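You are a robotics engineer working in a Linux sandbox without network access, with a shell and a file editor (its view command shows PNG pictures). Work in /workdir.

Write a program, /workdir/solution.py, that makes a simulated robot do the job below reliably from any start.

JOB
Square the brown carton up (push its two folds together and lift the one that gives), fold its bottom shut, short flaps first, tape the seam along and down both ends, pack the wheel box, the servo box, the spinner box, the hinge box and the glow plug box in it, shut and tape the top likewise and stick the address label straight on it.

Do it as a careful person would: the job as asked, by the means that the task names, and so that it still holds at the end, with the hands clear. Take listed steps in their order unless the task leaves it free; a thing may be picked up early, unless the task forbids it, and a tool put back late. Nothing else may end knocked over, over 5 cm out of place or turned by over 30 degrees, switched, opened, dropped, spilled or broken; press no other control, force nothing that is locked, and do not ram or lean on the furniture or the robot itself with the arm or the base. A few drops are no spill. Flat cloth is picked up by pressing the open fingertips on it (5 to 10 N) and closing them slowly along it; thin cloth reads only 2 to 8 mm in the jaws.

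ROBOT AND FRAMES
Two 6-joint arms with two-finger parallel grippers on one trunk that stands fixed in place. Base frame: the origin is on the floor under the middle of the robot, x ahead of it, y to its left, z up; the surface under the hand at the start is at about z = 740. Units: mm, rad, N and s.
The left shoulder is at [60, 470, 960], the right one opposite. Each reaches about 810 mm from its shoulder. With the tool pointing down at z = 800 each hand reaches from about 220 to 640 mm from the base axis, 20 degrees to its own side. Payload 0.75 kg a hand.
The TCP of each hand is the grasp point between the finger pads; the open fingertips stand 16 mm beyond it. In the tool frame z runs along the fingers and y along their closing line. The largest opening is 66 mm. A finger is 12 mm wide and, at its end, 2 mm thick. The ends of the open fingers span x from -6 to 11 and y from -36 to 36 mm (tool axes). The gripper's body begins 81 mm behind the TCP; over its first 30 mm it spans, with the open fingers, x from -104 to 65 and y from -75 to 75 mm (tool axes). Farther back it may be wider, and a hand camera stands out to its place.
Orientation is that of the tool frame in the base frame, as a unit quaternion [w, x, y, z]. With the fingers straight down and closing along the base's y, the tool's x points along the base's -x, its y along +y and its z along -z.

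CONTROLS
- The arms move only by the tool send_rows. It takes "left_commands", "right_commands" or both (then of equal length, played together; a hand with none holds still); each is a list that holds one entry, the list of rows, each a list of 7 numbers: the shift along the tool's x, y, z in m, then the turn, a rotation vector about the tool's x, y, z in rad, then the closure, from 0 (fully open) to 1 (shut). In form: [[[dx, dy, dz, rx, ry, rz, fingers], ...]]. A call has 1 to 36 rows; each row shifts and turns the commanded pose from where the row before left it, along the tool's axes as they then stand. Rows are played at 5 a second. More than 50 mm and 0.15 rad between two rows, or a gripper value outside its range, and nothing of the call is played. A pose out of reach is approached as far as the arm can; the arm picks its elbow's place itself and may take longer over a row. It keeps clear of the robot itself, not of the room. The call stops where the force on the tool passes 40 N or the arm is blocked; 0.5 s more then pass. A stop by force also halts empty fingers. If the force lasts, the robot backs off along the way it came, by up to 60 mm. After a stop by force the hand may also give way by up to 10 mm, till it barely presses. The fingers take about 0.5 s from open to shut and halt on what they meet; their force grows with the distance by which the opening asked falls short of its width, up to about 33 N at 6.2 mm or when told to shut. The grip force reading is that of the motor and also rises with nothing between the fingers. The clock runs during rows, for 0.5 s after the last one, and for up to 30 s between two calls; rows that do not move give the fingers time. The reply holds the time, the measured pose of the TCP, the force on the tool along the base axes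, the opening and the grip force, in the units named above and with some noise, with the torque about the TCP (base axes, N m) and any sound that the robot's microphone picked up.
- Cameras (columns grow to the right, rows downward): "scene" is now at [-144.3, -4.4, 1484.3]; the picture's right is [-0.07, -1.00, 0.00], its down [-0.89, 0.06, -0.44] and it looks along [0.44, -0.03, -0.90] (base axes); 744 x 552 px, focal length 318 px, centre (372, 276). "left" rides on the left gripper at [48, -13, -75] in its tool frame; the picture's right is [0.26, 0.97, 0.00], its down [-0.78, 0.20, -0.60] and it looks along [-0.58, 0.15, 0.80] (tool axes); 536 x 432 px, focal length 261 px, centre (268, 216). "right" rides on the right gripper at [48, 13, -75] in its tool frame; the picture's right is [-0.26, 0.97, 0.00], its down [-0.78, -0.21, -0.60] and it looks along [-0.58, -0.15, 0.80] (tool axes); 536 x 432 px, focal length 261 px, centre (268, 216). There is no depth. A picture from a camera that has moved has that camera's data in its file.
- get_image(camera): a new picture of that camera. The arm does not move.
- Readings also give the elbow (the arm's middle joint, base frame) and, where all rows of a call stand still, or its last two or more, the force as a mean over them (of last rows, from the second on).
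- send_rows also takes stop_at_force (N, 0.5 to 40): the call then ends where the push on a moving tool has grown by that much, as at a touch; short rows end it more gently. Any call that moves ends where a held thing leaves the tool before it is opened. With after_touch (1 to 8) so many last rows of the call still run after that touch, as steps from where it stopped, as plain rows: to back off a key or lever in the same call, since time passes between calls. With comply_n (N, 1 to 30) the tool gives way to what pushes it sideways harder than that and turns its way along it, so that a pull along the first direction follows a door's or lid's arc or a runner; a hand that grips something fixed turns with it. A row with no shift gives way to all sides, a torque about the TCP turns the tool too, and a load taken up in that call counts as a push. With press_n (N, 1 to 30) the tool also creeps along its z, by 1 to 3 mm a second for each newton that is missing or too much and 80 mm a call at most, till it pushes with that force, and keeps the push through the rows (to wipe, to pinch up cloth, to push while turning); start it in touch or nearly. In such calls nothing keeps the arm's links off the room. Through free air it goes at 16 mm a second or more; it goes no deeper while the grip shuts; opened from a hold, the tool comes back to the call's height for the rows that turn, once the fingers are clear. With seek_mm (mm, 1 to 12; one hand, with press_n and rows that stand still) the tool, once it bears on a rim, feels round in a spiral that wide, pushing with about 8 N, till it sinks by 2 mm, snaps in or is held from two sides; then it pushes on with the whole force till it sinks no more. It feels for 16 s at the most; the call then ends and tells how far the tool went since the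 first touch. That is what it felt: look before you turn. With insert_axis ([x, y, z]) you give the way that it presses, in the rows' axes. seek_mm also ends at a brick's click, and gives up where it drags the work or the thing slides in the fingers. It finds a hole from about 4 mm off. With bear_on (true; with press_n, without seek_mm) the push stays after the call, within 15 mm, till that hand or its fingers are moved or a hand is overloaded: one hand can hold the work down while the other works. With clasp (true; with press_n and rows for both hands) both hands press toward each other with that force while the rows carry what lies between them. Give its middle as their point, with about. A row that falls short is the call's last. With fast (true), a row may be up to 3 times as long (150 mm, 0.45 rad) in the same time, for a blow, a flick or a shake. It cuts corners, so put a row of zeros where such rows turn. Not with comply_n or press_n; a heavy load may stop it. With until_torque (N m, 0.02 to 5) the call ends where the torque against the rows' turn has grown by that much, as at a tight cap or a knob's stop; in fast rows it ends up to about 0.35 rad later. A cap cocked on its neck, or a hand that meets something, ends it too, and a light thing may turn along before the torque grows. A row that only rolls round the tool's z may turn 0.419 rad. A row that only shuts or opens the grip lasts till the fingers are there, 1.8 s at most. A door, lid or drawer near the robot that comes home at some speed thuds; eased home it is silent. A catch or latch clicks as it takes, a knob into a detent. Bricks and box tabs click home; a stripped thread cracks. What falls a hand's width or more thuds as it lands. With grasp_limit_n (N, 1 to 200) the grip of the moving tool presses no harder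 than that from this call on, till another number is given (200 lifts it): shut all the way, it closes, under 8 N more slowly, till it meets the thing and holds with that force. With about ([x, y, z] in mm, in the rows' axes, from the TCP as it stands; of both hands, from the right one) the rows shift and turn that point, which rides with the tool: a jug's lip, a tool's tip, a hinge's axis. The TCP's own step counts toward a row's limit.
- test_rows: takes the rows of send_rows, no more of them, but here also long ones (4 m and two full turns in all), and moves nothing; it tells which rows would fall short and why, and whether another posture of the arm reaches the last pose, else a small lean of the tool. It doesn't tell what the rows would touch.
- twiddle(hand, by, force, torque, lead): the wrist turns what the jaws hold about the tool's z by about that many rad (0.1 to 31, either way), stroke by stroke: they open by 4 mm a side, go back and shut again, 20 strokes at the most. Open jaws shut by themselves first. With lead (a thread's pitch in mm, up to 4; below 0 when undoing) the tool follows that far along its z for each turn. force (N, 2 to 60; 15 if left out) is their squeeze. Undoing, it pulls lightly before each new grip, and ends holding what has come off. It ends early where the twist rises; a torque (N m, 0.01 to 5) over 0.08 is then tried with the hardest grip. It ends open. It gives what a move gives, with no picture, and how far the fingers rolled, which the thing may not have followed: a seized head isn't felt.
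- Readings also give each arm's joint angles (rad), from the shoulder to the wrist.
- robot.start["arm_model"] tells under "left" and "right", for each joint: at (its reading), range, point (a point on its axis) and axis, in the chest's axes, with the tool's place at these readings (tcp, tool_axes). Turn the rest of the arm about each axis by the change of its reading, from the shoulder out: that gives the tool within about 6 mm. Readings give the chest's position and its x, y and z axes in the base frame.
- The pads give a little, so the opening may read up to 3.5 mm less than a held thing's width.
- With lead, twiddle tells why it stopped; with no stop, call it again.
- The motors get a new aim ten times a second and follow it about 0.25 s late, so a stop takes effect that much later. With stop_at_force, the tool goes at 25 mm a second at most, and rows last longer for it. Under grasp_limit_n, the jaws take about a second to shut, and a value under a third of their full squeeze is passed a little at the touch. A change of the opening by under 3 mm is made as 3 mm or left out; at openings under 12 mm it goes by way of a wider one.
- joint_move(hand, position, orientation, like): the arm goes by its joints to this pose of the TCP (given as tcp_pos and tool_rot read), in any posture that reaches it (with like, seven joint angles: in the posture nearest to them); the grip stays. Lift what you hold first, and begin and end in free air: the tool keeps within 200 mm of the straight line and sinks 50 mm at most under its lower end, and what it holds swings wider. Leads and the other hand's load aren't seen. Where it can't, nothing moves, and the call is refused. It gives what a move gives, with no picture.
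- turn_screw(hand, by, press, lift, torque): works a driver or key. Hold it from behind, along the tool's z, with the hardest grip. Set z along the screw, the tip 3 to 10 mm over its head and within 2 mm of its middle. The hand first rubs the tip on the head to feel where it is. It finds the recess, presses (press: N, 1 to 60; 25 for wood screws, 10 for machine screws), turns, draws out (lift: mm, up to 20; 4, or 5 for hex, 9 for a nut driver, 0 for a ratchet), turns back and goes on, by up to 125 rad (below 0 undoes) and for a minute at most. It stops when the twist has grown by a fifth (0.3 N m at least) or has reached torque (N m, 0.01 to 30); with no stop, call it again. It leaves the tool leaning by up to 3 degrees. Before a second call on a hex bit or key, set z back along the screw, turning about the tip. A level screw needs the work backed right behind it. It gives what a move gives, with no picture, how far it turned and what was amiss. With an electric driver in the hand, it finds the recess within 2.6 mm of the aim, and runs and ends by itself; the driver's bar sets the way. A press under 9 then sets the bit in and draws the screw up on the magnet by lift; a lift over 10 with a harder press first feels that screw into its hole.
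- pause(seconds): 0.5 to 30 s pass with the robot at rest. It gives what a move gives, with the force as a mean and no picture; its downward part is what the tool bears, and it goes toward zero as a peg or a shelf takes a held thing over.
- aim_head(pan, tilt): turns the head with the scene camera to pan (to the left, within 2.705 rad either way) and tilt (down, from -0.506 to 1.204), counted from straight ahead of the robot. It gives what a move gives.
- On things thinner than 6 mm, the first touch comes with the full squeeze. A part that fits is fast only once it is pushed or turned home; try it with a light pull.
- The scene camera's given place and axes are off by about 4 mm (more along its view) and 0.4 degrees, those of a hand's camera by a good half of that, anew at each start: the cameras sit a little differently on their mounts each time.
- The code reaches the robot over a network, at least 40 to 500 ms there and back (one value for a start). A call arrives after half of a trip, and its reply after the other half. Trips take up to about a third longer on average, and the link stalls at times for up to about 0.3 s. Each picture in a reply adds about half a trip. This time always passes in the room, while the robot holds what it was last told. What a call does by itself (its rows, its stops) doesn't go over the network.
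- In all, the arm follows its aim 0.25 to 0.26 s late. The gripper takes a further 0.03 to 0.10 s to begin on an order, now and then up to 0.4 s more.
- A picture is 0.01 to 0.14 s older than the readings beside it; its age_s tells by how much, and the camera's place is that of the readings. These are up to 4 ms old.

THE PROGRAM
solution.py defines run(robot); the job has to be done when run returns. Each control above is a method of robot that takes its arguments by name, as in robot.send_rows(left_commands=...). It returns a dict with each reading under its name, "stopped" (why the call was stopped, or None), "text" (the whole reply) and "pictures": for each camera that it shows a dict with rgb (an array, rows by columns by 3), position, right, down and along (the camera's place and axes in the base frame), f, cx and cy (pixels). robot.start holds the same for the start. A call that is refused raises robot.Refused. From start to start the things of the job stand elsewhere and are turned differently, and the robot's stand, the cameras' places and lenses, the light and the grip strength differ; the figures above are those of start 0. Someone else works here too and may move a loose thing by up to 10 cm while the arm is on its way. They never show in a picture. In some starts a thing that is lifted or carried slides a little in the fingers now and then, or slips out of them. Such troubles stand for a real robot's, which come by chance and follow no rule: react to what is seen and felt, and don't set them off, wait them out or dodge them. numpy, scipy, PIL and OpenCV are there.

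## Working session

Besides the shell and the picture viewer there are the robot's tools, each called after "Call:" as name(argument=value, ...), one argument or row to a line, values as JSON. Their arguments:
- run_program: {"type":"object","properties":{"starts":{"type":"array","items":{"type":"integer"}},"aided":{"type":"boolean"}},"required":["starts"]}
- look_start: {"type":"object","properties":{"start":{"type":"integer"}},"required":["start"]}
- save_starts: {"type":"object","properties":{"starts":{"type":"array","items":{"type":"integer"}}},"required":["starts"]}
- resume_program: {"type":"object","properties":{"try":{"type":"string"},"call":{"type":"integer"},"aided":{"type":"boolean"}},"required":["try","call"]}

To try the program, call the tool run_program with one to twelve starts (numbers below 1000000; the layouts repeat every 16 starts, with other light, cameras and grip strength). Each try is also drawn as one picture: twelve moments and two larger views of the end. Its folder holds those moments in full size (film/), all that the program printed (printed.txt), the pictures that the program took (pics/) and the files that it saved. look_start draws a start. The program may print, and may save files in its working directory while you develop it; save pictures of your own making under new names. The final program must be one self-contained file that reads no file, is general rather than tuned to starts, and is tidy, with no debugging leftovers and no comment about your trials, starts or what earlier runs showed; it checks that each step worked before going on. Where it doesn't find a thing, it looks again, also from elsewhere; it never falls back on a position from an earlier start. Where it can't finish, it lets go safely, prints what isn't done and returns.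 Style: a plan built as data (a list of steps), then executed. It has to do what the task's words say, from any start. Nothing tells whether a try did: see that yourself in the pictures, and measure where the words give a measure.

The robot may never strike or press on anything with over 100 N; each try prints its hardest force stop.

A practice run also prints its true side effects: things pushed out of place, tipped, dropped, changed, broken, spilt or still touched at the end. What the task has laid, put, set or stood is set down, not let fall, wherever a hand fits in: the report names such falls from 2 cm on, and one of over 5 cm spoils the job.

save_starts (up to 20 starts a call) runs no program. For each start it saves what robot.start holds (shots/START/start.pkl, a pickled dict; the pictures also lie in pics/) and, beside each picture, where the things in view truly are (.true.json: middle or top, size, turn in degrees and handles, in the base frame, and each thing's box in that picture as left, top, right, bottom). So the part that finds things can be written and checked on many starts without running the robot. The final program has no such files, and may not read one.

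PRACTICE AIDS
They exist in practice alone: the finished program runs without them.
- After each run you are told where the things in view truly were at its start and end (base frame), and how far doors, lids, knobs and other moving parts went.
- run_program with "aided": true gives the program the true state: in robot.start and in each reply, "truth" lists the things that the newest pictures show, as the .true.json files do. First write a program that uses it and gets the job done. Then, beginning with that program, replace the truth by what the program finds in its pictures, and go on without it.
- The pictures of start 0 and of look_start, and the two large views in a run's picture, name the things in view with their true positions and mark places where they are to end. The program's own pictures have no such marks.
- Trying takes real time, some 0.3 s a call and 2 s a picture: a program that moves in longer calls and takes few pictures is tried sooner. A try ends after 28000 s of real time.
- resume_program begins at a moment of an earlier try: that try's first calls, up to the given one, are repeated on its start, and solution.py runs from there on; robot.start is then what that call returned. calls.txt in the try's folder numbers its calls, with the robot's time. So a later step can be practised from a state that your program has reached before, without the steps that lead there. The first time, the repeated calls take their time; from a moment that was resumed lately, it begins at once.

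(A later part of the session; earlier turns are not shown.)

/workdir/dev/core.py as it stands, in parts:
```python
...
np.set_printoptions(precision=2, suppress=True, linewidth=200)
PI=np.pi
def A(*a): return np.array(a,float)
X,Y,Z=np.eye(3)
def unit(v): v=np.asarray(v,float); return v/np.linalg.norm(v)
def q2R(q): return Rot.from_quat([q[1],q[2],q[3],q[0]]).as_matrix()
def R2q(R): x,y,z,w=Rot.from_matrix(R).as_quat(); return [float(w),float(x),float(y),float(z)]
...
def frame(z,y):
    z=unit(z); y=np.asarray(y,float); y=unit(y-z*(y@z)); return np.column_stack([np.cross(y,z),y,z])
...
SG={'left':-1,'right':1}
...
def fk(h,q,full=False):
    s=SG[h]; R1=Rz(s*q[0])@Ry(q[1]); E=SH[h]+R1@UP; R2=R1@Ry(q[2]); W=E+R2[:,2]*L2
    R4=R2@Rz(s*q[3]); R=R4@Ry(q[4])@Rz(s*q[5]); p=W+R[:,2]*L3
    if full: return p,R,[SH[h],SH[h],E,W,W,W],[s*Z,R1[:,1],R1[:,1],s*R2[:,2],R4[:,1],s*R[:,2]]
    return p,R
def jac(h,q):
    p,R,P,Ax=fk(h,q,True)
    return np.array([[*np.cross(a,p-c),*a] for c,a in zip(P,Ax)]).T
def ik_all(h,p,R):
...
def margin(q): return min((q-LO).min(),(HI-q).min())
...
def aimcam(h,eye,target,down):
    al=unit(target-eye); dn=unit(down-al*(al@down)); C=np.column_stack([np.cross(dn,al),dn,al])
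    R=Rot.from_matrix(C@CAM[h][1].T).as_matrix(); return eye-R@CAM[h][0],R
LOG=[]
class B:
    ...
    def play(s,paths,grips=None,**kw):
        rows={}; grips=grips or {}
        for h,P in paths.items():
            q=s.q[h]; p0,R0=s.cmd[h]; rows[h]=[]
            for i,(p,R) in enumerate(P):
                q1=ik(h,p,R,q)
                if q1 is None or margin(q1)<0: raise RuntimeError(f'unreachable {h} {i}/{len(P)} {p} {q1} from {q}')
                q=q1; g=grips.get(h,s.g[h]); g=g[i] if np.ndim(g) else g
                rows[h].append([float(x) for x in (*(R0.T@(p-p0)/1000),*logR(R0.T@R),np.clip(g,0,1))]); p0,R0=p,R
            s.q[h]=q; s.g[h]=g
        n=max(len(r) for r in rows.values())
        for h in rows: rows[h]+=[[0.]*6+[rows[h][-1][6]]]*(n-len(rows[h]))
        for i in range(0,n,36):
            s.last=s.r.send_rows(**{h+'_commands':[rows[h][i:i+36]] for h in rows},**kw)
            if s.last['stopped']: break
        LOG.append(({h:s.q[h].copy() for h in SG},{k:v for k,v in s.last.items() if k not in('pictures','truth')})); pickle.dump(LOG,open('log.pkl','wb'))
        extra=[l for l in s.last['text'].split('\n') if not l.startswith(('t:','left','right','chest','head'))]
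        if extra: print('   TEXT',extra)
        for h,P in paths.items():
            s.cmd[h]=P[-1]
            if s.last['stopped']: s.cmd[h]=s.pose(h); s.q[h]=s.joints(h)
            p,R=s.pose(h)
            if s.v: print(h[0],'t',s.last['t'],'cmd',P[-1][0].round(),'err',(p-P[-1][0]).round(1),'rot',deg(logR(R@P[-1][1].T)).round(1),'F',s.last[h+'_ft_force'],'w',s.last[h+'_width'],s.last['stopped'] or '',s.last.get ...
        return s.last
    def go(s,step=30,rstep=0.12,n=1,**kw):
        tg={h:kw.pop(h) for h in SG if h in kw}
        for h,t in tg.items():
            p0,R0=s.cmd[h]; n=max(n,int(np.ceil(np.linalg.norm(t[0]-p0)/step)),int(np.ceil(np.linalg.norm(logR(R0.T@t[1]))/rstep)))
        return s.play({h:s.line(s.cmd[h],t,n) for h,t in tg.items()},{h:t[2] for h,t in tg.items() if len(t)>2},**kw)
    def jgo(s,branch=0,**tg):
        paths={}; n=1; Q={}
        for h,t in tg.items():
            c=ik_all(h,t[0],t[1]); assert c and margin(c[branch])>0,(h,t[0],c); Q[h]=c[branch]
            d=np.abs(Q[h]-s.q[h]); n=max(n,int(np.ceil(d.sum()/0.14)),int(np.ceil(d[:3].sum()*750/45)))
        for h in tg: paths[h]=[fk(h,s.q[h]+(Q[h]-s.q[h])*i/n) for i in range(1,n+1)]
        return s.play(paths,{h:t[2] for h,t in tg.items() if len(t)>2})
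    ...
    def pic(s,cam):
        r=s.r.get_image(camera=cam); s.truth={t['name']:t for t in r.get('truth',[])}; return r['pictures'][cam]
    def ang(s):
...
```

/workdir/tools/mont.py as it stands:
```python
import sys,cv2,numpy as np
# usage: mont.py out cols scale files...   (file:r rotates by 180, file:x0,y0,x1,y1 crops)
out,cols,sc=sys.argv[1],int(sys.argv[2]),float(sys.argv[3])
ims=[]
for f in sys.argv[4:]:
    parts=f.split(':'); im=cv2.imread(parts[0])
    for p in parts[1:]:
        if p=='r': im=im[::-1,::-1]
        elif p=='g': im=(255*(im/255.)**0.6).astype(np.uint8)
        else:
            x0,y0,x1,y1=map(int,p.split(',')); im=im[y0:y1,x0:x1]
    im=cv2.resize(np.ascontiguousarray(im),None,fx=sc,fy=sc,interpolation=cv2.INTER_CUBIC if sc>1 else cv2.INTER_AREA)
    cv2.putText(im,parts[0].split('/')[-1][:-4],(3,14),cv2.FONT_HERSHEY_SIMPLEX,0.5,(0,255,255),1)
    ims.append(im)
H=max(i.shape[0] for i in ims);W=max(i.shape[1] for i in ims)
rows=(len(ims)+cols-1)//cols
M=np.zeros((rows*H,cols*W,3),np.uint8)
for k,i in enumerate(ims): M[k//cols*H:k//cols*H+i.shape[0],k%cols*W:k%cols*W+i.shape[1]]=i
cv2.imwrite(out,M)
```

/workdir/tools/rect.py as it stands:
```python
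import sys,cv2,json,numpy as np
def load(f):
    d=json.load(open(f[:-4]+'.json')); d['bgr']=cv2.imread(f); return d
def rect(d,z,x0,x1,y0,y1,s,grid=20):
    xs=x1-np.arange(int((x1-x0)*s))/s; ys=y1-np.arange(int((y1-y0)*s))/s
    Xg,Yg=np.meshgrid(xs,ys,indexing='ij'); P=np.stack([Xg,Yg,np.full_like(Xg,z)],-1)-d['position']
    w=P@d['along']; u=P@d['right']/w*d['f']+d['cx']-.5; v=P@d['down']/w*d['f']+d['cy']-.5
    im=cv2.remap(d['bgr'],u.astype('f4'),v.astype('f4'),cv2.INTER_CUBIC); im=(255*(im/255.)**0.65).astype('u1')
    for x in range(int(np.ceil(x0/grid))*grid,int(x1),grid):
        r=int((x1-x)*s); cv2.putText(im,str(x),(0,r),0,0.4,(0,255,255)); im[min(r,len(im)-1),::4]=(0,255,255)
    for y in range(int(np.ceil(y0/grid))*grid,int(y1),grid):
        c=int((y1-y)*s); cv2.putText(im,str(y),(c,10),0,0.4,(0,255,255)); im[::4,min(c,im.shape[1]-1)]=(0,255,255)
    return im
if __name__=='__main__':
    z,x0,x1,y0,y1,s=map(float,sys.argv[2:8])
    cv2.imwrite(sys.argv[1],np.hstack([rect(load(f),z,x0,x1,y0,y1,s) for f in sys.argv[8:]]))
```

```bash
cd /workdir/runs/005_start2; grep -v "stops so far" printed.txt | head -32 | cut -c1-220; ls pics | tr '\n' ' '
```

```text
l t 12.2 cmd [420. 134. 873.] err [ 3.6 -0.5  7.2] rot [-0.2 -0.7  0.1] F [1.4, -0.4, 3.1] w 66.1  
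r t 12.2 cmd [ 420. -304.  873.] err [-1.5  2.3 -5.3] rot [0.6 1.5 0.2] F [6.4, 1.3, -2.4] w 66.1  
l t 13.6 cmd [420. 134. 783.] err [ 3.7 -0.8  8.9] rot [-0.4 -0.8 -0.3] F [0.9, -1.3, 1.8] w 66.1  
r t 13.6 cmd [ 420. -304.  783.] err [1.7 4.4 7.9] rot [ 1.  -0.2  0.2] F [0.8, -0.2, 3.0] w 66.1  
l t 14.9 cmd [420. 134. 773.] err [ 3.7 -1.   7.4] rot [-0.4 -0.6  0.1] F [0.2, 0.7, 1.4] w 66.1  
r t 14.9 cmd [ 420. -304.  773.] err [1.4 4.3 6.7] rot [ 0.7 -0.2  0.1] F [0.6, -0.4, 2.6] w 66.1  
l t 16.0 cmd [420. 134. 765.] err [ 2.1 -0.1  5.5] rot [-0.2 -0.4 -0.1] F [-3.1, 2.8, 3.2] w 66.1  
r t 16.0 cmd [ 420. -304.  765.] err [0.1 4.2 5.3] rot [0.8 0.  0.2] F [-1.2, -0.6, 2.6] w 66.1  
l t 17.2 cmd [420. 134. 758.] err [ 1.9 -0.7  8.6] rot [-0.3 -0.5 -0.3] F [-5.9, 6.3, 9.8] w 66.1  
r t 17.2 cmd [ 420. -304.  758.] err [-0.9  4.2  5.7] rot [0.8 0.  0.3] F [-3.2, -1.6, 6.3] w 66.1  
l t 18.3 cmd [420. 134. 751.] err [ 2.6 -0.9 15.4] rot [-0.7 -0.7 -0.4] F [-12.8, 16.4, 24.7] w 66.1  
r t 18.3 cmd [ 420. -304.  751.] err [-0.2  3.9 12.3] rot [ 1.1 -0.   0. ] F [-11.6, -9.3, 24.6] w 66.1  
     bbf=0 btf=0 bw=178 fbf=0 ftf=0 lbf=0 ltf=0 lw=2 rw=2 ([420.0, -10.0, 742.0], -90.0, 0)
l t 20.9 cmd [420. 112. 753.] err [ 3.8 19.5 13.3] rot [-0.7 -0.2  0.1] F [0.3, 0.6, 4.1] w 66.1 stopped in row 4 (left hand): the force on the tool passed its limit at 40 N (the readings are from after the stop); the co
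r t 20.9 cmd [ 420. -284.  755.] err [ -0.6 -15.9   8.4] rot [ 1.3  0.2 -0.1] F [0.8, -0.8, 5.5] w 66.1 stopped in row 4 (left hand): the force on the tool passed its limit at 40 N (the readings are from after the stop);
     bbf=0 bw=178 fbf=0 ftf=0 lbf=0 ltf=0 lw=2 rw=2 ([420.0, -10.0, 742.0], -90.0, 0)
r t 23.4 cmd [ 420. -276.  755.] err [  0.6 -22.    8.6] rot [ 0.7 -0.  -0.2] F [0.2, 0.2, 0.4] w 66.1 stopped in row 7 (right hand): the force on the tool passed its limit at 41 N (the readings are from after the stop);
     bbf=0 btf=0 bw=178 fbf=0 lbf=0 ltf=0 lw=2 rw=2 ([420.0, -10.0, 742.0], -90.0, 0)
r t 26.4 cmd [ 420. -268.  755.] err [  2.8 -21.2   8.7] rot [ 0.2 -0.6 -0.3] F [2.4, 0.8, -0.3] w 66.1 stopped in row 10 (right hand): the force on the tool passed its limit at 40 N (the readings are from after the stop
     bbf=0 btf=0 bw=178 fbf=0 lbf=0 ltf=0 lw=2 rw=2 ([420.0, -10.0, 742.0], -90.0, 0)
r t 29.7 cmd [ 420. -260.  755.] err [ 2.4 -0.3  9. ] rot [ 0.8 -0.5 -0.7] F [-4.7, -3.3, 11.7] w 66.1  
     bbf=0 btf=0 bw=178 fbf=0 lbf=0 ltf=0 lw=2 rw=2 ([421.0, 11.0, 742.0], -91.0, 0)
r t 31.7 cmd [ 420. -262.  779.] err [-2.8 -2.4 -8.7] rot [-0.3  0.5 -0. ] F [5.3, 1.9, -5.5] w 66.1  
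     bbf=0 bw=178 fbf=0 ftf=0 lbf=0 ltf=0 lw=2 rw=2 ([421.0, 11.0, 742.0], -91.0, 0)
r t 33.6 cmd [ 420. -256.  801.] err [-2.9 -4.4 -9.7] rot [-0.5  0.8 -0.3] F [2.5, 1.3, -4.2] w 66.1  
     bbf=0 bw=178 fbf=0 ftf=0 lbf=0 ltf=0 lw=2 rw=2 ([421.0, 11.0, 742.0], -91.0, 0)
r t 35.5 cmd [ 420. -246.  823.] err [ -6.2  -5.1 -11.4] rot [-0.6  1.3 -0.4] F [-0.2, -1.7, -4.3] w 66.1  
     bbf=0 bw=178 fbf=0 ftf=0 lbf=0 ltf=0 lw=2 rw=2 ([421.0, 11.0, 742.0], -91.0, 0)
r t 37.8 cmd [ 420. -225.  851.] err [ -4.5  -5.2 -13.3] rot [-0.8  1.6 -0.4] F [-0.2, 0.1, -4.6] w 66.1  
     bbf=0 bw=178 fbf=0 ftf=0 lbf=0 ltf=0 lw=2 rw=2 ([421.0, 11.0, 742.0], -91.0, 0)
r t 40.1 cmd [ 420. -197.  872.] err [ -4.7  -5.8 -13.9] rot [-0.9  1.5 -0.4] F [-0.6, -0.3, -4.2] w 66.1  
     bbf=0 btf=0 bw=178 fbf=0 lbf=0 ltf=0 lw=2 rw=2 ([421.0, 11.0, 742.0], -91.0, 0)
000_left.json 000_left.png 000_right.json 000_right.png 000_scene.json 000_scene.png 011_scene.json 011_scene.png 012_left.json 012_left.png 013_right.json 013_right.png 015_scene.json 015_scene.png 017_scene.json 017_scene.png 019_scene.json 019_scene.png 021_scene.json 021_scene.png 023_scene.json 023_scene.png 025_scene.json 025_scene.png 027_scene.json 027_scene.png 029_scene.json 029_scene.png 031_scene.json 031_scene.png 033_scene.json 033_scene.png 035_scene.json 035_scene.png 037_scene.json 037_scene.png 039_scene.json 039_scene.png 042_scene.json 042_scene.png 
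```

```bash
cd /workdir; grep -m1 "stopped in row" runs/005_start2/printed.txt | cut -c110-; python3 - <<'E'
exec(open('dev/core.py').read())
L=pickle.load(open('runs/005_start2/log.pkl','rb'))
for qc,r in L[:6]+L[9:]:
    h='right'
    q=np.delete(r[h+'_joint angles'],2);J=jac(h,q);J[:3]/=1000
    tau=J.T@np.r_[r[h+'_ft_force'],r[h+'_ft_torque']]
    print((1000*(q-qc[h])).round(),tau.round(2))
print()
for qc,r in L[:7]:
    h='left'
    q=np.delete(r[h+'_joint angles'],2);J=jac(h,q);J[:3]/=1000
    tau=J.T@np.r_[r[h+'_ft_force'],r[h+'_ft_torque']]
    print((1000*(q-qc[h])).round(),tau.round(2))
E
P=runs/005_start2/pics; python3 tools/mont.py v/a.png 3 1.2 $P/011_scene.png:130,120,660,450:g $P/012_left.png:g:r $P/013_right.png:g:r
```

```text
its limit at 40 N (the readings are from after the stop); the commanded pose is now the measured one']
[ -0.  24. -10.   9.  16.  -3.] [-0.49  0.5  -1.61  0.32 -0.98  0.02]
[  4. -13.  -7.   4.  18.   9.] [-0.1  -1.18 -0.78  0.2   0.22 -0.02]
[  6. -11.  -3.   7.  14.   4.] [-0.16 -0.96 -0.57  0.16  0.23  0.01]
[  6. -10.  -1.   7.  13.   1.] [ 0.11 -0.64  0.19 -0.06  0.48 -0.03]
[  6. -10.   2.   8.  14.  -0.] [ 0.15 -1.48  0.6  -0.18  1.03  0.  ]
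[  2. -30.   5.  -0.  24.  17.] [-1.04 -5.98  2.04 -0.75  3.06  0.21]
[ -6. -22.   8.  10.   5.  -1.] [-0.03 -3.27  0.39  0.    1.62  0.1 ]
[ -3.  20.   4.   8.  -7. -14.] [-0.57  1.   -1.41  0.29 -1.29  0.05]
[ -7.  20.   9.   7.  -9. -15.] [-0.2   1.06 -0.41  0.06 -0.8   0.01]
[ -7.  18.  18.   6.  -8. -13.] [-0.67  1.73  1.12 -0.47 -0.46  0.02]
[-6. 23. 14. -1. -8. -3.] [-0.09  1.8   1.06 -0.27 -0.33  0.06]
[-5. 19. 18. -3. -7. -2.] [-0.07  1.7   1.19 -0.36 -0.2  -0.01]
[-3.  8. 15. -6. -6.  3.] [ 0.42  1.51  1.57 -0.32  0.27 -0.01]
[ -4. -16.  17.  -6.   2.   0.] [ 0.18  0.36  2.45 -0.45  1.44  0.04]
[ -6. -12.  13.  -8.   2.   2.] [ 0.58 -0.04  1.95 -0.2   1.39  0.05]
[ 1. 23. -5. -5. -4.  9.] [-0.88  0.72 -1.65  0.2  -1.59  0.03]

[ -1. -10. -11. -13.   4.  12.] [-0.22 -1.47 -1.28  0.22 -0.14 -0.02]
[ -3. -16.  -8. -14.   9.   5.] [ 0.34 -1.02 -0.94  0.18  0.1  -0.07]
[ -1. -14.  -4.  -8.   2.   6.] [-0.16 -0.52 -0.17 -0.03  0.18 -0.04]
[ -1. -11.  -2. -12.   4.  10.] [ 0.21 -0.66  0.9  -0.23  0.78 -0.07]
[ -1. -19.  -1. -14.   9.   8.] [ 0.01 -2.75  1.18 -0.35  1.53 -0.04]
[ -3. -35.   2. -21.  16.  15.] [-1.11 -7.2   2.41 -0.72  3.27  0.09]
[-46. -49.  47.   2.  25. -39.] [-0.24 -1.77 -0.8   0.11  0.16  0.02]
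```

View /workdir/v/a.png

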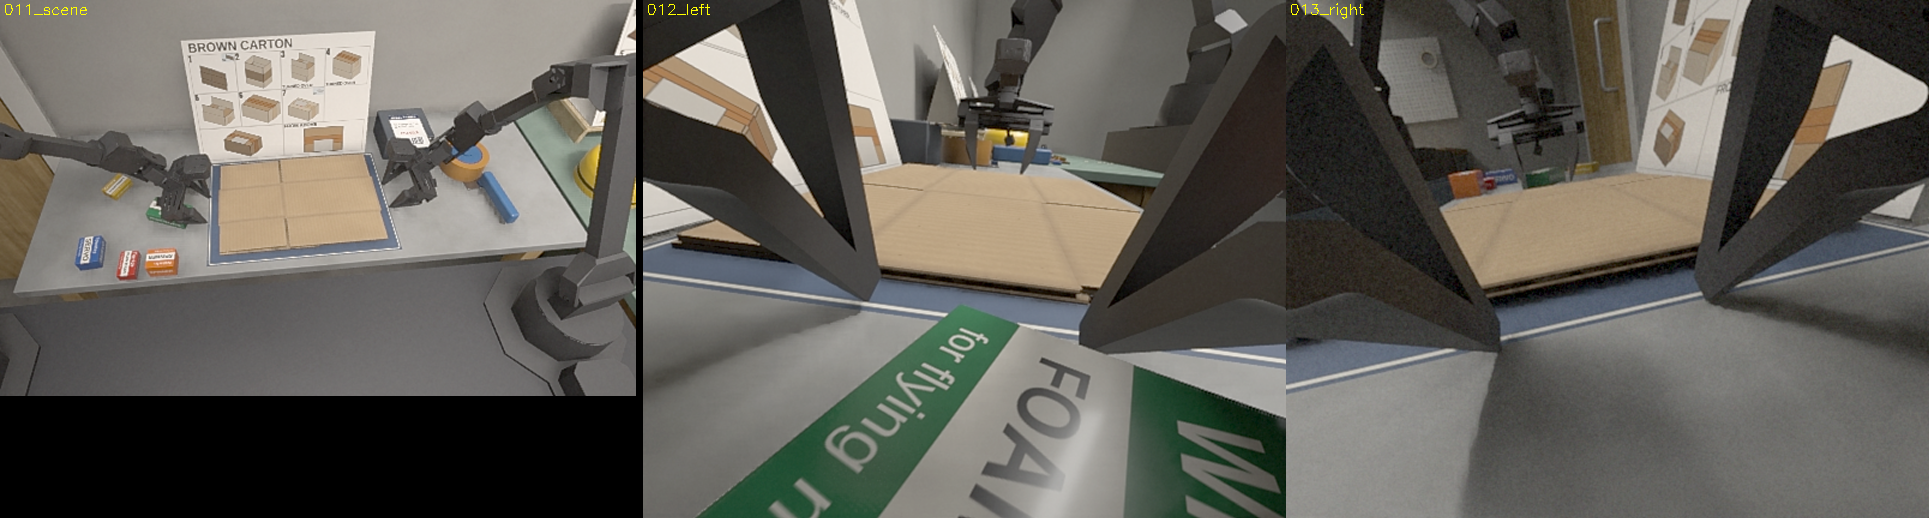

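```bash
cd /workdir; python3 - <<'E'
s=open('/workdir/dev/core.py').read()
s=s.replace("PI=np.pi\n","PI=np.pi\nimport builtins\ndef print(*a):\n    with open('out.txt','a') as f: builtins.print(*a,file=f)\n",1)
s=s.replace("'chest','head'))]","'chest','head','stops so'))]")
s=s.replace("s.last['stopped'] or '',s.last.get('sound',''))","(s.last['stopped'] or '')[:90],s.last.get('sound',''))")
s=s.replace("r=s.r.get_image(camera=cam); s.truth=","r=s.r.get_image(camera=cam); PICS.append((cam,len(LOG),r['pictures'][cam],{k:v for k,v in s.last.items() if k not in('pictures','truth')},r.get('truth'))); pickle.dump(PICS[-1],open(f'pic{len(PICS)-1:03d}.pkl','wb')); s.truth=")
s=s.replace("LOG=[]","LOG=[];PICS=[]")
open('/workdir/dev/core.py','w').write(s)
E
cat > dev/e4.py <<'E'
def run(robot):
    b=B(robot); rng=np.random.default_rng(1)
    T={t['name']:t for t in robot.start['truth']}
    c=A(*T['brown carton inside']['top'])+A(45,-75,0); c[2]=740
    park={h:(A(280,-SG[h]*520,1050),frame((0,0,-1),Y)) for h in SG}
    b.jgo(**park); b.pic('scene')
    for h in SG:
        k=0
        while k<22:
            eye=c+A(rng.uniform(-200,30),rng.uniform(-250,250),rng.uniform(190,340)); tg=c+A(rng.uniform(-80,60),rng.uniform(-120,120),0)
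            a=rng.uniform(-PI,PI); p,R=aimcam(h,eye,tg,A(np.cos(a),np.sin(a),0))
            s=ik_all(h,p,R)
            if not s or margin(s[0])<0.15 or abs(s[0][3])>1.9 or abs(s[0][4])<0.3 or s[0][2]<0.55 or p[0]>c[0]+40 or p[2]<850 or R[2,2]>-0.3: continue
            path=[fk(h,b.q[h]+(s[0]-b.q[h])*t) for t in np.linspace(0,1,12)]
            if min(x[0][2] for x in path)<830 or max(x[0][0] for x in path)>c[0]+80 or min((b.q[h]+(s[0]-b.q[h])*t)[4] for t in (0,1))<0.2: continue
            b.jgo(**{h:(p,R)}); b.pic(h); k+=1
            if k%3==0:
                for j in range(2): b.go(step=5,**{h:(p+rng.uniform(-15,15,3),R)})
                b.pic(h)
        b.jgo(**{h:park[h]})
E
sed -i 's/int(np.ceil(d.sum()\/0.14)),int(np.ceil(d\[:3\].sum()\*750\/45)))/2)\n        while 1:\n            paths={h:[fk(h,s.q[h]+(Q[h]-s.q[h])*i\/n) for i in range(n+1)] for h in tg}\n            k=max(max(np.linalg.norm(a[0]-c[0])\/40,np.linalg.norm(logR(a[1].T@c[1]))\/0.13) for P in paths.values() for a,c in zip(P,P[1:]))\n            if k<=1: break\n            n=int(n*k)+1/' dev/core.py; cat dev/core.py dev/e4.py > solution.py; python3 -c "import ast;ast.parse(open('/workdir/solution.py').read())"
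```

```text
(no output)
```

Call:
run_program(
  starts=[2,13],
  aided=true,
)

```text
start 2: the program ran to its end; ended at 242 s after 134 calls; force stops 0; side effects: none; picture: runs/006_start2/film.png
truly, at the start (base frame, mm): brown carton middle [420.0, -10.0, 742.0], turned -90.0 degrees; wheel box middle [407.0, 209.0, 753.0], turned 68.0 degrees; brown carton inside top [375.0, -10.0, 818.0], turned -90.0 degrees; servo box middle [318.0, 365.0, 755.0], turned -176.0 degrees; spinner box middle [278.0, 212.0, 760.0], turned 89.0 degrees; hinge box middle [498.0, 342.0, 750.0], turned -34.0 degrees; glow plug box middle [283.0, 283.0, 751.0], turned 179.0 degrees; address label middle [555.0, -375.0, 815.0], turned -90.0 degrees; brown carton front bottom flap middle [331.0, -10.0, 742.0], turned to 0.0 degrees (shut 90.0, open 0.0); brown carton left bottom flap middle [335.0, 25.0, 748.0], turned to 0.0 degrees (shut 90.0, open 0.0); brown carton back bottom flap middle [331.0, -160.0, 751.0], turned to 0.0 degrees (shut 90.0, open 0.0); brown carton left wall middle [420.0, 25.0, 748.0], turned to 2.0 degrees (shut 90.0, open 0.0); brown carton back wall middle [420.0, -160.0, 751.0], turned to 178.0 degrees (shut 90.0, open 0.0); brown carton left top flap middle [505.0, 25.0, 748.0], turned to 0.0 degrees (shut 90.0, open 0.0); brown carton front top flap middle [509.0, -10.0, 742.0], turned to 0.0 degrees (shut 90.0, open 0.0); brown carton back top flap middle [509.0, -160.0, 751.0], turned to 0.0 degrees (shut 90.0, open 0.0)
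truly, at the end (base frame, mm): wheel box middle [407.0, 209.0, 753.0], turned 68.0 degrees; brown carton inside top [375.0, -10.0, 818.0], turned -90.0 degrees; servo box middle [318.0, 365.0, 755.0], turned -176.0 degrees; spinner box middle [278.0, 212.0, 760.0], turned 89.0 degrees; hinge box middle [498.0, 342.0, 750.0], turned -34.0 degrees; glow plug box middle [283.0, 283.0, 751.0], turned 179.0 degrees; address label middle [555.0, -375.0, 815.0], turned -90.0 degrees; blue tape gun middle [454.0, -518.0, 769.0], turned 5.0 degrees; round cowl middle [400.0, -850.0, 784.0], turned -90.0 degrees; label feeder middle [581.0, -375.0, 777.0], turned -90.0 degrees; speed controller middle [240.0, -850.0, 747.0], turned -90.0 degrees; brown carton right bottom flap middle [335.0, -195.0, 744.0], turned to -0.0 degrees (shut 90.0, open 0.0)
truly, parts that move: brown carton front bottom flap turns from 90 (shut) to 0 (open) degrees: 0 at the start, 0 to 0 on the way, 0 at the end; brown carton left bottom flap turns from 90 (shut) to 0 (open) degrees: 0 at the start, 0 to 0 on the way, 0 at the end; brown carton back bottom flap turns from 90 (shut) to 0 (open) degrees: 0 at the start, 0 to 0 on the way, 0 at the end; brown carton left wall turns from 90 (shut) to 0 (open) degrees: 2 at the start, 2 to 2 on the way, 2 at the end; brown carton back wall turns from 90 (shut) to 0 (open) degrees: 178 at the start, 178 to 178 on the way, 178 at the end; brown carton left top flap turns from 90 (shut) to 0 (open) degrees: 0 at the start, 0 to 0 on the way, 0 at the end; brown carton front top flap turns from 90 (shut) to 0 (open) degrees: 0 at the start, 0 to 0 on the way, 0 at the end; brown carton back top flap turns from 90 (shut) to 0 (open) degrees: 0 at the start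, 0 to 0 on the way, 0 at the end

start 13: the program ran to its end; ended at 248 s after 134 calls; force stops 0; side effects: none; picture: runs/006_start13/film.png
truly, at the start (base frame, mm): wheel box middle [444.0, 395.0, 753.0], turned 22.0 degrees; brown carton inside top [375.0, -10.0, 818.0], turned -90.0 degrees; servo box middle [499.0, 232.0, 755.0], turned 60.0 degrees; spinner box middle [543.0, 343.0, 760.0], turned -84.0 degrees; hinge box middle [404.0, 263.0, 750.0], turned -158.0 degrees; glow plug box middle [286.0, 374.0, 751.0], turned 120.0 degrees; address label middle [555.0, -375.0, 815.0], turned -90.0 degrees; blue tape gun middle [454.0, -518.0, 769.0], turned 5.0 degrees; round cowl middle [400.0, -850.0, 784.0], turned -90.0 degrees; speed controller middle [240.0, -850.0, 747.0], turned -90.0 degrees; label feeder middle [581.0, -375.0, 777.0], turned -90.0 degrees
truly, at the end (base frame, mm): wheel box middle [444.0, 395.0, 753.0], turned 22.0 degrees; brown carton inside top [375.0, -10.0, 818.0], turned -90.0 degrees; servo box middle [499.0, 232.0, 755.0], turned 60.0 degrees; spinner box middle [543.0, 343.0, 760.0], turned -84.0 degrees; hinge box middle [404.0, 263.0, 750.0], turned -158.0 degrees; glow plug box middle [286.0, 374.0, 751.0], turned 120.0 degrees; address label middle [555.0, -375.0, 815.0], turned -90.0 degrees; blue tape gun middle [454.0, -518.0, 769.0], turned 5.0 degrees; label feeder middle [581.0, -375.0, 777.0], turned -90.0 degrees; round cowl middle [400.0, -850.0, 784.0], turned -90.0 degrees; brown carton right bottom flap middle [335.0, -195.0, 744.0], turned to -0.0 degrees (shut 90.0, open 0.0)
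truly, parts that move: brown carton left bottom flap turns from 90 (shut) to 0 (open) degrees: 0 at the start, 0 to 0 on the way, 0 at the end; brown carton left wall turns from 90 (shut) to 0 (open) degrees: 2 at the start, 2 to 2 on the way, 2 at the end; brown carton front bottom flap turns from 90 (shut) to 0 (open) degrees: 0 at the start, 0 to 0 on the way, 0 at the end; brown carton left top flap turns from 90 (shut) to 0 (open) degrees: 0 at the start, 0 to 0 on the way, 0 at the end; brown carton front top flap turns from 90 (shut) to 0 (open) degrees: 0 at the start, 0 to 0 on the way, 0 at the end; brown carton back bottom flap turns from 90 (shut) to 0 (open) degrees: 0 at the start, 0 to 0 on the way, 0 at the end; brown carton back wall turns from 90 (shut) to 0 (open) degrees: 178 at the start, 178 to 178 on the way, 178 at the end; brown carton back top flap turns from 90 (shut) to 0 (open) degrees: 0 at the start, 0 to 0 on the way, 0 at the end
```

```bash
cd /workdir; cat > tools/fric.py <<'E'
exec(open('dev/core.py').read().replace("def print(","def print_("))
import matplotlib; matplotlib.use('Agg'); import matplotlib.pyplot as plt
E
python3 -c "import matplotlib" ; python3 - <<'E'
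exec(open('dev/core.py').read().replace("def print(","def print_("))
for run in ('006_start2','006_start13'):
  L=pickle.load(open(f'runs/{run}/log.pkl','rb'))
  for h in SG:
    Q=np.array([l[0][h] for l in L]);M=np.array([np.delete(l[1][h+'_joint angles'],2) for l in L])
    TAU=[]
    for q,l in zip(M,L):
        J=jac(h,q);J[:3]/=1000;TAU.append(J.T@np.r_[l[1][h+'_ft_force'],l[1][h+'_ft_torque']])
    TAU=np.array(TAU)
    d=np.diff(Q,axis=0);E=(M-Q)[1:]*1000;TAU=TAU[1:]
    for j in range(6):
        p=d[:,j]>0.06;n=d[:,j]<-0.06
        print(run,h,j,'up %.1f+-%.1f down %.1f+-%.1f   tau up %.2f+-%.2f down %.2f+-%.2f'%(E[p,j].mean(),E[p,j].std(),E[n,j].mean(),E[n,j].std(),TAU[p,j].mean(),TAU[p,j].std(),TAU[n,j].mean(),TAU[n,j].std()))
E
P=runs/006_start2/pics; python3 tools/mont.py v/a.png 6 0.55 $(ls $P/*_left.png | sed -n '2,13p' | sed 's/$/:g/') $(ls $P/*_right.png | sed -n '2,13p' | sed 's/$/:g/')
```

```text
006_start2 left 0 up -4.1+-2.3 down 2.5+-5.1   tau up -0.18+-0.89 down 0.28+-0.78
006_start2 left 1 up -6.0+-5.8 down 27.2+-8.3   tau up 0.11+-1.04 down 0.44+-0.91
006_start2 left 2 up -6.8+-5.3 down 3.2+-9.8   tau up -1.81+-0.70 down 2.07+-0.75
006_start2 left 3 up -14.6+-10.5 down -6.7+-10.0   tau up 0.01+-0.20 down -0.03+-0.27
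006_start2 left 4 up -1.6+-7.0 down 5.7+-6.2   tau up 1.35+-1.03 down -0.28+-1.18
006_start2 left 5 up -2.9+-5.5 down 11.6+-10.6   tau up 0.00+-0.03 down 0.01+-0.05
006_start2 right 0 up -4.3+-7.5 down 1.6+-13.3   tau up -0.41+-1.19 down 0.01+-0.64
006_start2 right 1 up -8.4+-8.7 down 20.6+-18.2   tau up 0.20+-0.43 down 0.41+-0.62
006_start2 right 2 up -11.5+-26.1 down -0.2+-20.0   tau up -1.98+-0.92 down 1.74+-0.59
006_start2 right 3 up 12.6+-17.2 down 13.4+-18.5   tau up 0.08+-0.23 down -0.22+-0.45
006_start2 right 4 up -6.1+-18.3 down 14.1+-16.2   tau up 0.03+-1.28 down -0.29+-1.04
006_start2 right 5 up 1.5+-20.9 down 10.8+-17.0   tau up 0.03+-0.19 down 0.01+-0.03
006_start13 left 0 up -1.9+-1.5 down 2.3+-5.5   tau up -0.47+-0.91 down 0.23+-0.71
006_start13 left 1 up -4.9+-5.3 down 32.3+-8.8   tau up 0.38+-1.02 down 0.62+-0.98
006_start13 left 2 up -4.8+-6.6 down 6.6+-11.0   tau up -1.79+-0.76 down 2.34+-0.69
006_start13 left 3 up -20.5+-9.8 down -14.6+-9.5   tau up 0.00+-0.21 down -0.03+-0.24
006_start13 left 4 up 1.0+-6.6 down 6.1+-6.4   tau up 1.54+-1.08 down -0.25+-1.26
006_start13 left 5 up -0.3+-11.3 down 17.3+-8.5   tau up -0.02+-0.03 down 0.02+-0.03
006_start13 right 0 up -2.0+-5.8 down 9.6+-7.4   tau up -0.14+-0.88 down -0.06+-0.62
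006_start13 right 1 up 7.2+-18.0 down 37.3+-26.3   tau up -0.04+-0.36 down 0.61+-0.52
006_start13 right 2 up -8.6+-24.1 down 3.5+-26.5   tau up -1.65+-0.36 down 1.56+-0.59
006_start13 right 3 up -14.7+-19.8 down -1.5+-18.9   tau up 0.04+-0.25 down -0.12+-0.31
006_start13 right 4 up -16.4+-23.0 down 13.3+-24.7   tau up 0.05+-1.29 down -0.39+-1.07
006_start13 right 5 up 13.4+-15.1 down 18.8+-16.2   tau up 0.01+-0.06 down 0.02+-0.03Traceback (most recent call last):
  File "<string>", line 1, in <module>
    import matplotlib
ModuleNotFoundError: No module named 'matplotlib'
```

View /workdir/v/a.png

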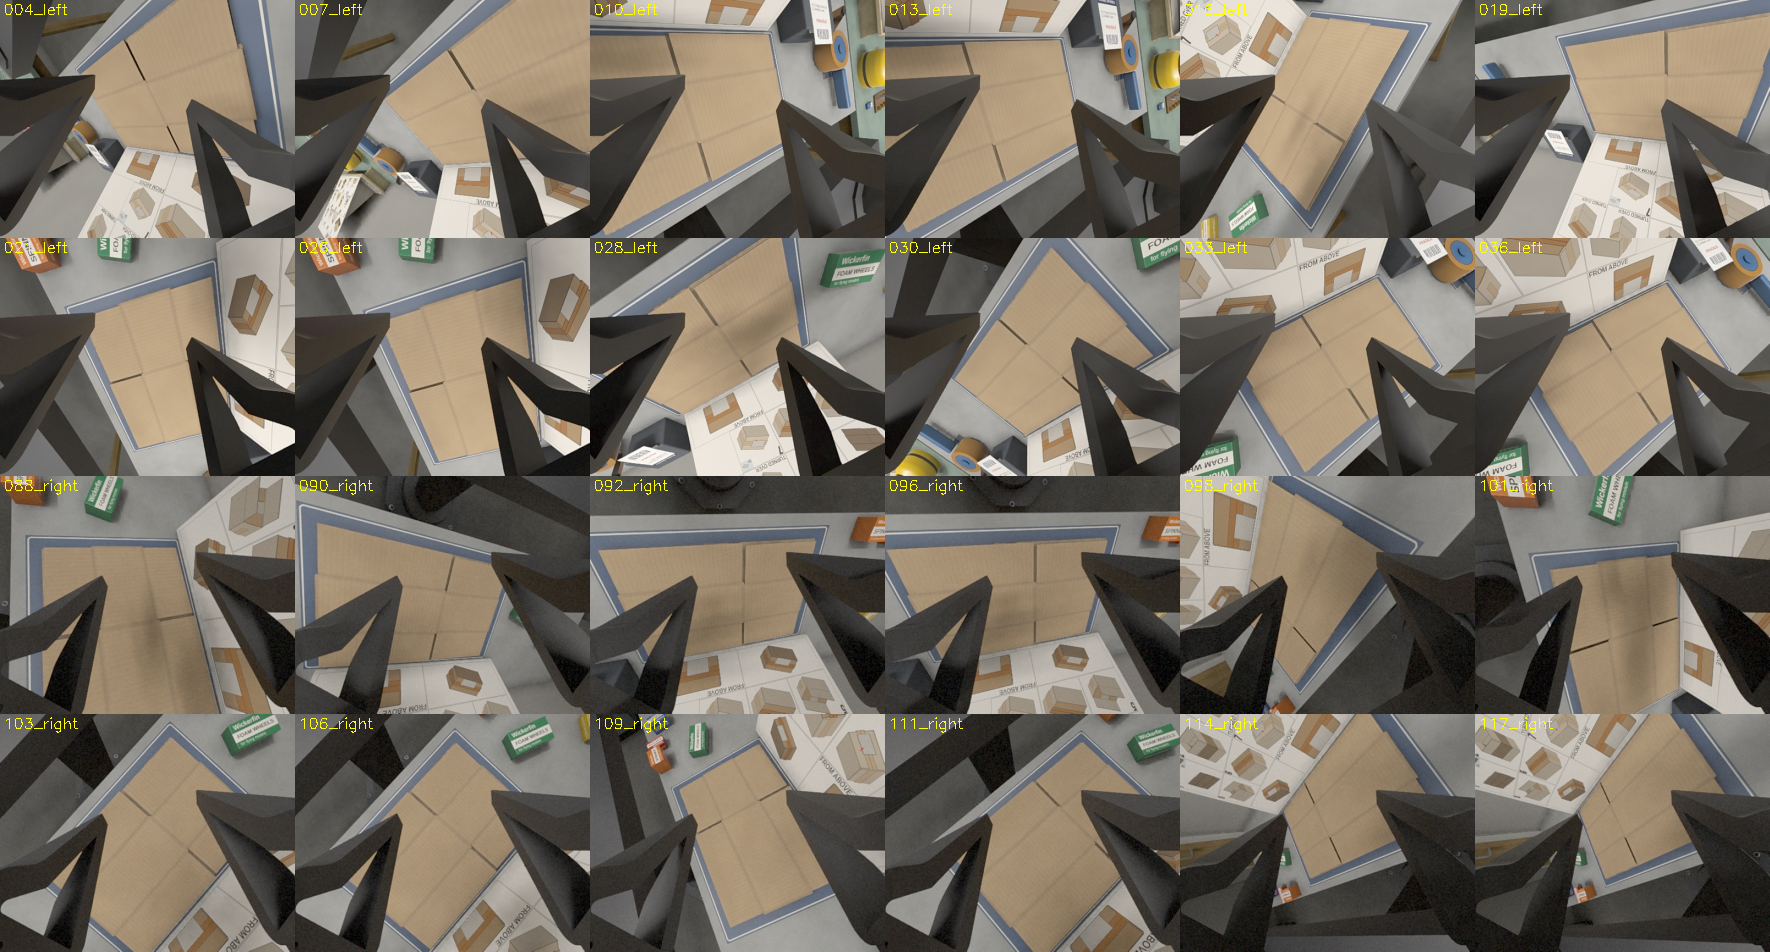

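```bash
cd /workdir; cut -c1-110 runs/006_start13/out.txt | awk 'NR<=8 || (NR>=36 && NR<=62)'
```

```text
l t 2.2 cmd [ 280.  520. 1050.] err [ 2.9 -0.3 -0.7] rot [-0.3  0.2  0.1] F [5.4, 0.6, 0.6] w 66.0  
r t 2.2 cmd [ 280. -520. 1050.] err [ 0.7 -0.7 -1.4] rot [-0.3 -0.1  0.1] F [5.1, -1.7, 1.4] w 66.0  
l t 6.3 cmd [366.  74. 897.] err [-0.   3.2  1.7] rot [ 0.9 -0.3  0.1] F [-5.6, 4.0, 1.4] w 66.0  
l t 8.1 cmd [319.   0. 911.] err [1.3 2.9 0.2] rot [ 0.2 -0.4  0.3] F [-5.4, 7.0, 0.0] w 66.0  
l t 13.9 cmd [430. -25. 939.] err [  1.1   2.2 -21.9] rot [1.9 1.  0.2] F [5.4, -7.7, -1.2] w 66.0  
l t 15.8 cmd [431. -37. 943.] err [ -0.6   3.7 -11.6] rot [1.3 0.2 0.2] F [-2.6, 4.1, -1.6] w 66.0  
l t 17.3 cmd [438. -22. 952.] err [ -1.3  -1.7 -20.6] rot [ 1.6  0.7 -0.2] F [5.9, -8.4, -2.5] w 66.0  
l t 20.8 cmd [270. -69. 918.] err [ 2.4  1.9 -9.8] rot [ 1.2 -0.3  0.3] F [1.4, -4.5, 0.2] w 66.0  
l t 116.4 cmd [405.  51. 903.] err [  2.3   2.9 -15.5] rot [ 1.8  0.6 -0. ] F [3.7, -6.8, -4.7] w 66.0  
l t 118.0 cmd [418.  44. 894.] err [-0.6  3.1  1.5] rot [ 0.4 -0.3 -0.1] F [-4.5, 5.1, 3.4] w 66.0  
l t 121.5 cmd [357.  52. 942.] err [2.3 4.4 1.1] rot [ 0.8 -0.9 -0.5] F [-3.5, 10.1, -2.0] w 66.0  
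l t 126.6 cmd [ 280.  520. 1050.] err [ 1.6  1.2 -3.3] rot [-0.6  0.1 -0.8] F [5.9, 1.4, 2.5] w 66.0  
r t 130.8 cmd [413. -33. 911.] err [-1.5 -4.7 -4.8] rot [-1.2 -0.3  0.1] F [-3.8, -4.2, 2.3] w 66.0  
r t 135.2 cmd [ 322. -137.  957.] err [ -2.5  -2.5 -20.4] rot [-2.3  1.5 -0.6] F [0.5, 1.1, -3.5] w 66.0  
r t 137.1 cmd [ 290. -105.  931.] err [  1.9  -1.8 -16.6] rot [-2.3  0.8  0.2] F [6.0, 6.4, -0.5] w 66.0  
r t 138.7 cmd [287. -99. 926.] err [  1.6  -2.4 -11.7] rot [-1.9  0.2  0.1] F [1.7, 1.8, -0.3] w 66.0  
r t 139.9 cmd [293. -98. 920.] err [-0.9 -3.7 -5.8] rot [-1.3 -0.3 -0. ] F [-3.5, -4.3, 0.6] w 66.0  
r t 145.0 cmd [ 295. -261.  868.] err [ 1.5 -4.3 -7.2] rot [-1.8 -0.1 -0.8] F [2.7, 5.0, -2.8] w 66.0  
r t 152.4 cmd [350.  78. 906.] err [  2.1  -6.4 -10.2] rot [-1.6 -0.8  0.1] F [-3.8, -9.2, 0.7] w 66.0  
r t 156.0 cmd [385. -84. 959.] err [  2.5  -0.8 -24.2] rot [-2.5  0.8 -0.3] F [7.4, 5.5, -1.2] w 66.0  
r t 158.1 cmd [396. -72. 963.] err [ 0.7 -3.5 -5.1] rot [-1.1 -0.3  0. ] F [-7.5, -5.9, -1.2] w 66.0  
r t 159.4 cmd [399. -77. 969.] err [-1.1 -0.6 -8. ] rot [-1.2 -0.1  0.2] F [-8.0, -4.2, -1.9] w 66.0  
r t 162.7 cmd [ 420. -167.  994.] err [  0.7  -0.4 -15.9] rot [-1.6  0.7  0.6] F [7.3, 3.8, -1.5] w 66.0  
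r t 166.3 cmd [ 394. -150.  947.] err [ 0.4 -3.1 -3.7] rot [-1.2 -0.2 -1. ] F [-7.7, -4.0, -0.3] w 66.0  
r t 173.8 cmd [ 326. -243.  958.] err [ 1.6 -2.5 -7.9] rot [-1.6  0.2 -0.7] F [3.6, 4.8, -1.1] w 66.0  
r t 176.0 cmd [ 337. -230.  971.] err [-1.7 -3.3 -4. ] rot [-0.9 -0.5  0. ] F [-3.3, -3.2, -0.9] w 66.0  
r t 178.1 cmd [ 329. -243.  944.] err [ 0.8 -1.7  0.5] rot [-0.5 -0.9 -0.3] F [-0.2, 1.1, 3.3] w 66.0  
r t 180.5 cmd [ 393. -199.  891.] err [-1.7 -5.2 -1.4] rot [-1.4 -0.8  0.6] F [-4.1, -4.6, -0.2] w 66.0  
r t 184.0 cmd [311. -49. 931.] err [ 1.2 -4.5 -7.8] rot [-1.2 -0.1  0.2] F [-2.4, -11.4, 0.8] w 66.0  
r t 187.2 cmd [323. -63. 876.] err [  7.3  -5.9 -15.8] rot [-1.9 -0.9 -3. ] F [4.0, 7.9, -5.3] w 66.0  
r t 188.8 cmd [322. -69. 879.] err [  7.9  -5.3 -15.2] rot [-1.5 -0.8 -2.9] F [4.1, 7.9, -5.3] w 66.0  
r t 190.0 cmd [319. -74. 877.] err [ 10.9  -0.3 -13.3] rot [-1.5 -0.8 -2.9] F [3.9, 6.6, -5.7] w 66.0  
r t 194.3 cmd [ 304. -179.  989.] err [  1.9   4.4 -14.4] rot [-2.2 -0.2 -1.6] F [-0.4, 1.0, -4.0] w 66.0  
r t 196.3 cmd [299. -87. 908.] err [ 6.5  1.8 -0.6] rot [-0.7 -0.8 -1.9] F [-3.3, -7.0, 1.2] w 66.0  
r t 201.8 cmd [ 354. -148.  960.] err [ 2.   3.9 -8.9] rot [-0.9  0.2 -1.5] F [5.4, 3.6, -3.0] w 66.0  
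```

```bash
cd /workdir; python3 - <<'E'
exec(open('dev/core.py').read().replace("def print(","def print_("))
L=pickle.load(open('runs/006_start13/log.pkl','rb'))
for qc,r in L:
    if 186<r['t']<191:
        print(qc['right'],r['right_joint angles'],[k for k in r if not k.startswith(('left_','right_'))],fk('right',qc['right'],True)[2][2:4],fk('right',qc['right'])[1])
        t=r['text']
print(t)
E
python3 tools/rect.py v/a.png 740 200 720 -480 300 1.6 runs/006_start2/pics/002_scene.png 2>/dev/null || ls runs/006_start2/pics | grep scene
```

```text
[ 1.38  0.57  1.92 -1.6   1.12 -0.59] [1.367, 0.632, 0.0, 1.887, -1.581, 1.166, -0.595] ['stopped', 'text', 't', 'right hand out of reach, approached as far as the arm can', "right joints allow a turn about the tool's z of", 'chest position', 'chest axes', 'head pan, tilt'] [array([ 100.73, -262.13, 1180.62]), array([135.62, -84.08, 941.7 ])] [[ 0.34  0.08  0.94]
 [-0.06 -0.99  0.11]
 [ 0.94 -0.1  -0.33]]
[ 1.38  0.55  1.95 -1.61  1.12 -0.58] [1.363, 0.611, 0.0, 1.916, -1.59, 1.159, -0.581] ['stopped', 'text', 't', "right joints allow a turn about the tool's z of", 'chest position', 'chest axes', 'head pan, tilt'] [array([ 100.18, -266.22, 1184.52]), array([134.89, -90.18, 944.09])] [[ 0.34  0.08  0.94]
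 [-0.06 -0.99  0.11]
 [ 0.94 -0.1  -0.33]]
[ 1.38  0.54  1.97 -1.61  1.13 -0.56] [1.365, 0.609, 0.0, 1.918, -1.59, 1.159, -0.581] ['stopped', 'text', 't', 'right hand out of reach, approached as far as the arm can', "right joints allow a turn about the tool's z of", 'chest position', 'chest axes', 'head pan, tilt'] [array([  98.8, -267.6, 1186. ]), array([131.77, -95.57, 942.44])] [[ 0.34  0.08  0.94]
 [-0.06 -0.99  0.11]
 [ 0.94 -0.1  -0.33]]
t: 190.0
left_tcp_pos: [278.9, 521.4, 1047.3]
left_tool_rot: [0.001, 0.003, 1.0, -0.004]
left_ft_force: [0.4, 0.4, -0.3]
left_ft_torque: [0.0, -0.05, 0.04]
left_width: 66.0
left_grasp_force: 0.0
left_joint angles: [-0.239, -0.443, 0.0, 2.046, 0.009, 1.539, -0.244]
left_elbow: [-12.7, 452.2, 1256.9]
right_tcp_pos: [330.2, -74.5, 863.7]
right_tool_rot: [-0.037, 0.811, -0.008, 0.583]
right_ft_force: [3.9, 6.6, -5.7]
right_ft_torque: [0.03, -0.27, -0.33]
right_width: 66.0
right_grasp_force: 0.0
right_joint angles: [1.365, 0.609, 0.0, 1.918, -1.59, 1.159, -0.581]
right_elbow: [105.1, -254.0, 1171.9]
right hand out of reach, approached as far as the arm can: row 1 (row 1: the arm would meet the robot's body; short by 4.0 mm and 0.0 rad)
right joints allow a turn about the tool's z of: [0.0, 0.0]
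chest position: [-0.1, -0.2, 960.0]
chest axes: [[1.0, 0.0, 0.0], [0.0, 1.0, 0.0], [0.0, 0.0, 1.0]]
head pan, tilt: [0.143, 0.712]
```

```bash
cd /workdir; sed -i "s/not l.startswith(('t:','left','right','chest','head','stops so'))/not l.startswith(('t:','left_','right_','left joints','right joints','chest','head','stops so'))/" dev/core.py; f=$(ls runs/006_start2/pics/*scene.png | tail -1); sed -i 's/def rect(d,z,x0,x1,y0,y1,s,grid=20):/def rect(d,z,x0,x1,y0,y1,s):\n    grid=20 if s>2 else 50/' tools/rect.py; python3 tools/rect.py v/a.png 740 200 720 -700 450 1.5 $f;  python3 tools/rect.py v/b.png 833 -50 300 -700 450 1.5 $f; python3 -c "
import cv2,numpy as np;cv2.imwrite('v/a.png',np.vstack([cv2.imread('v/a.png'),cv2.imread('v/b.png')]))"
```

```text
(no output)
```

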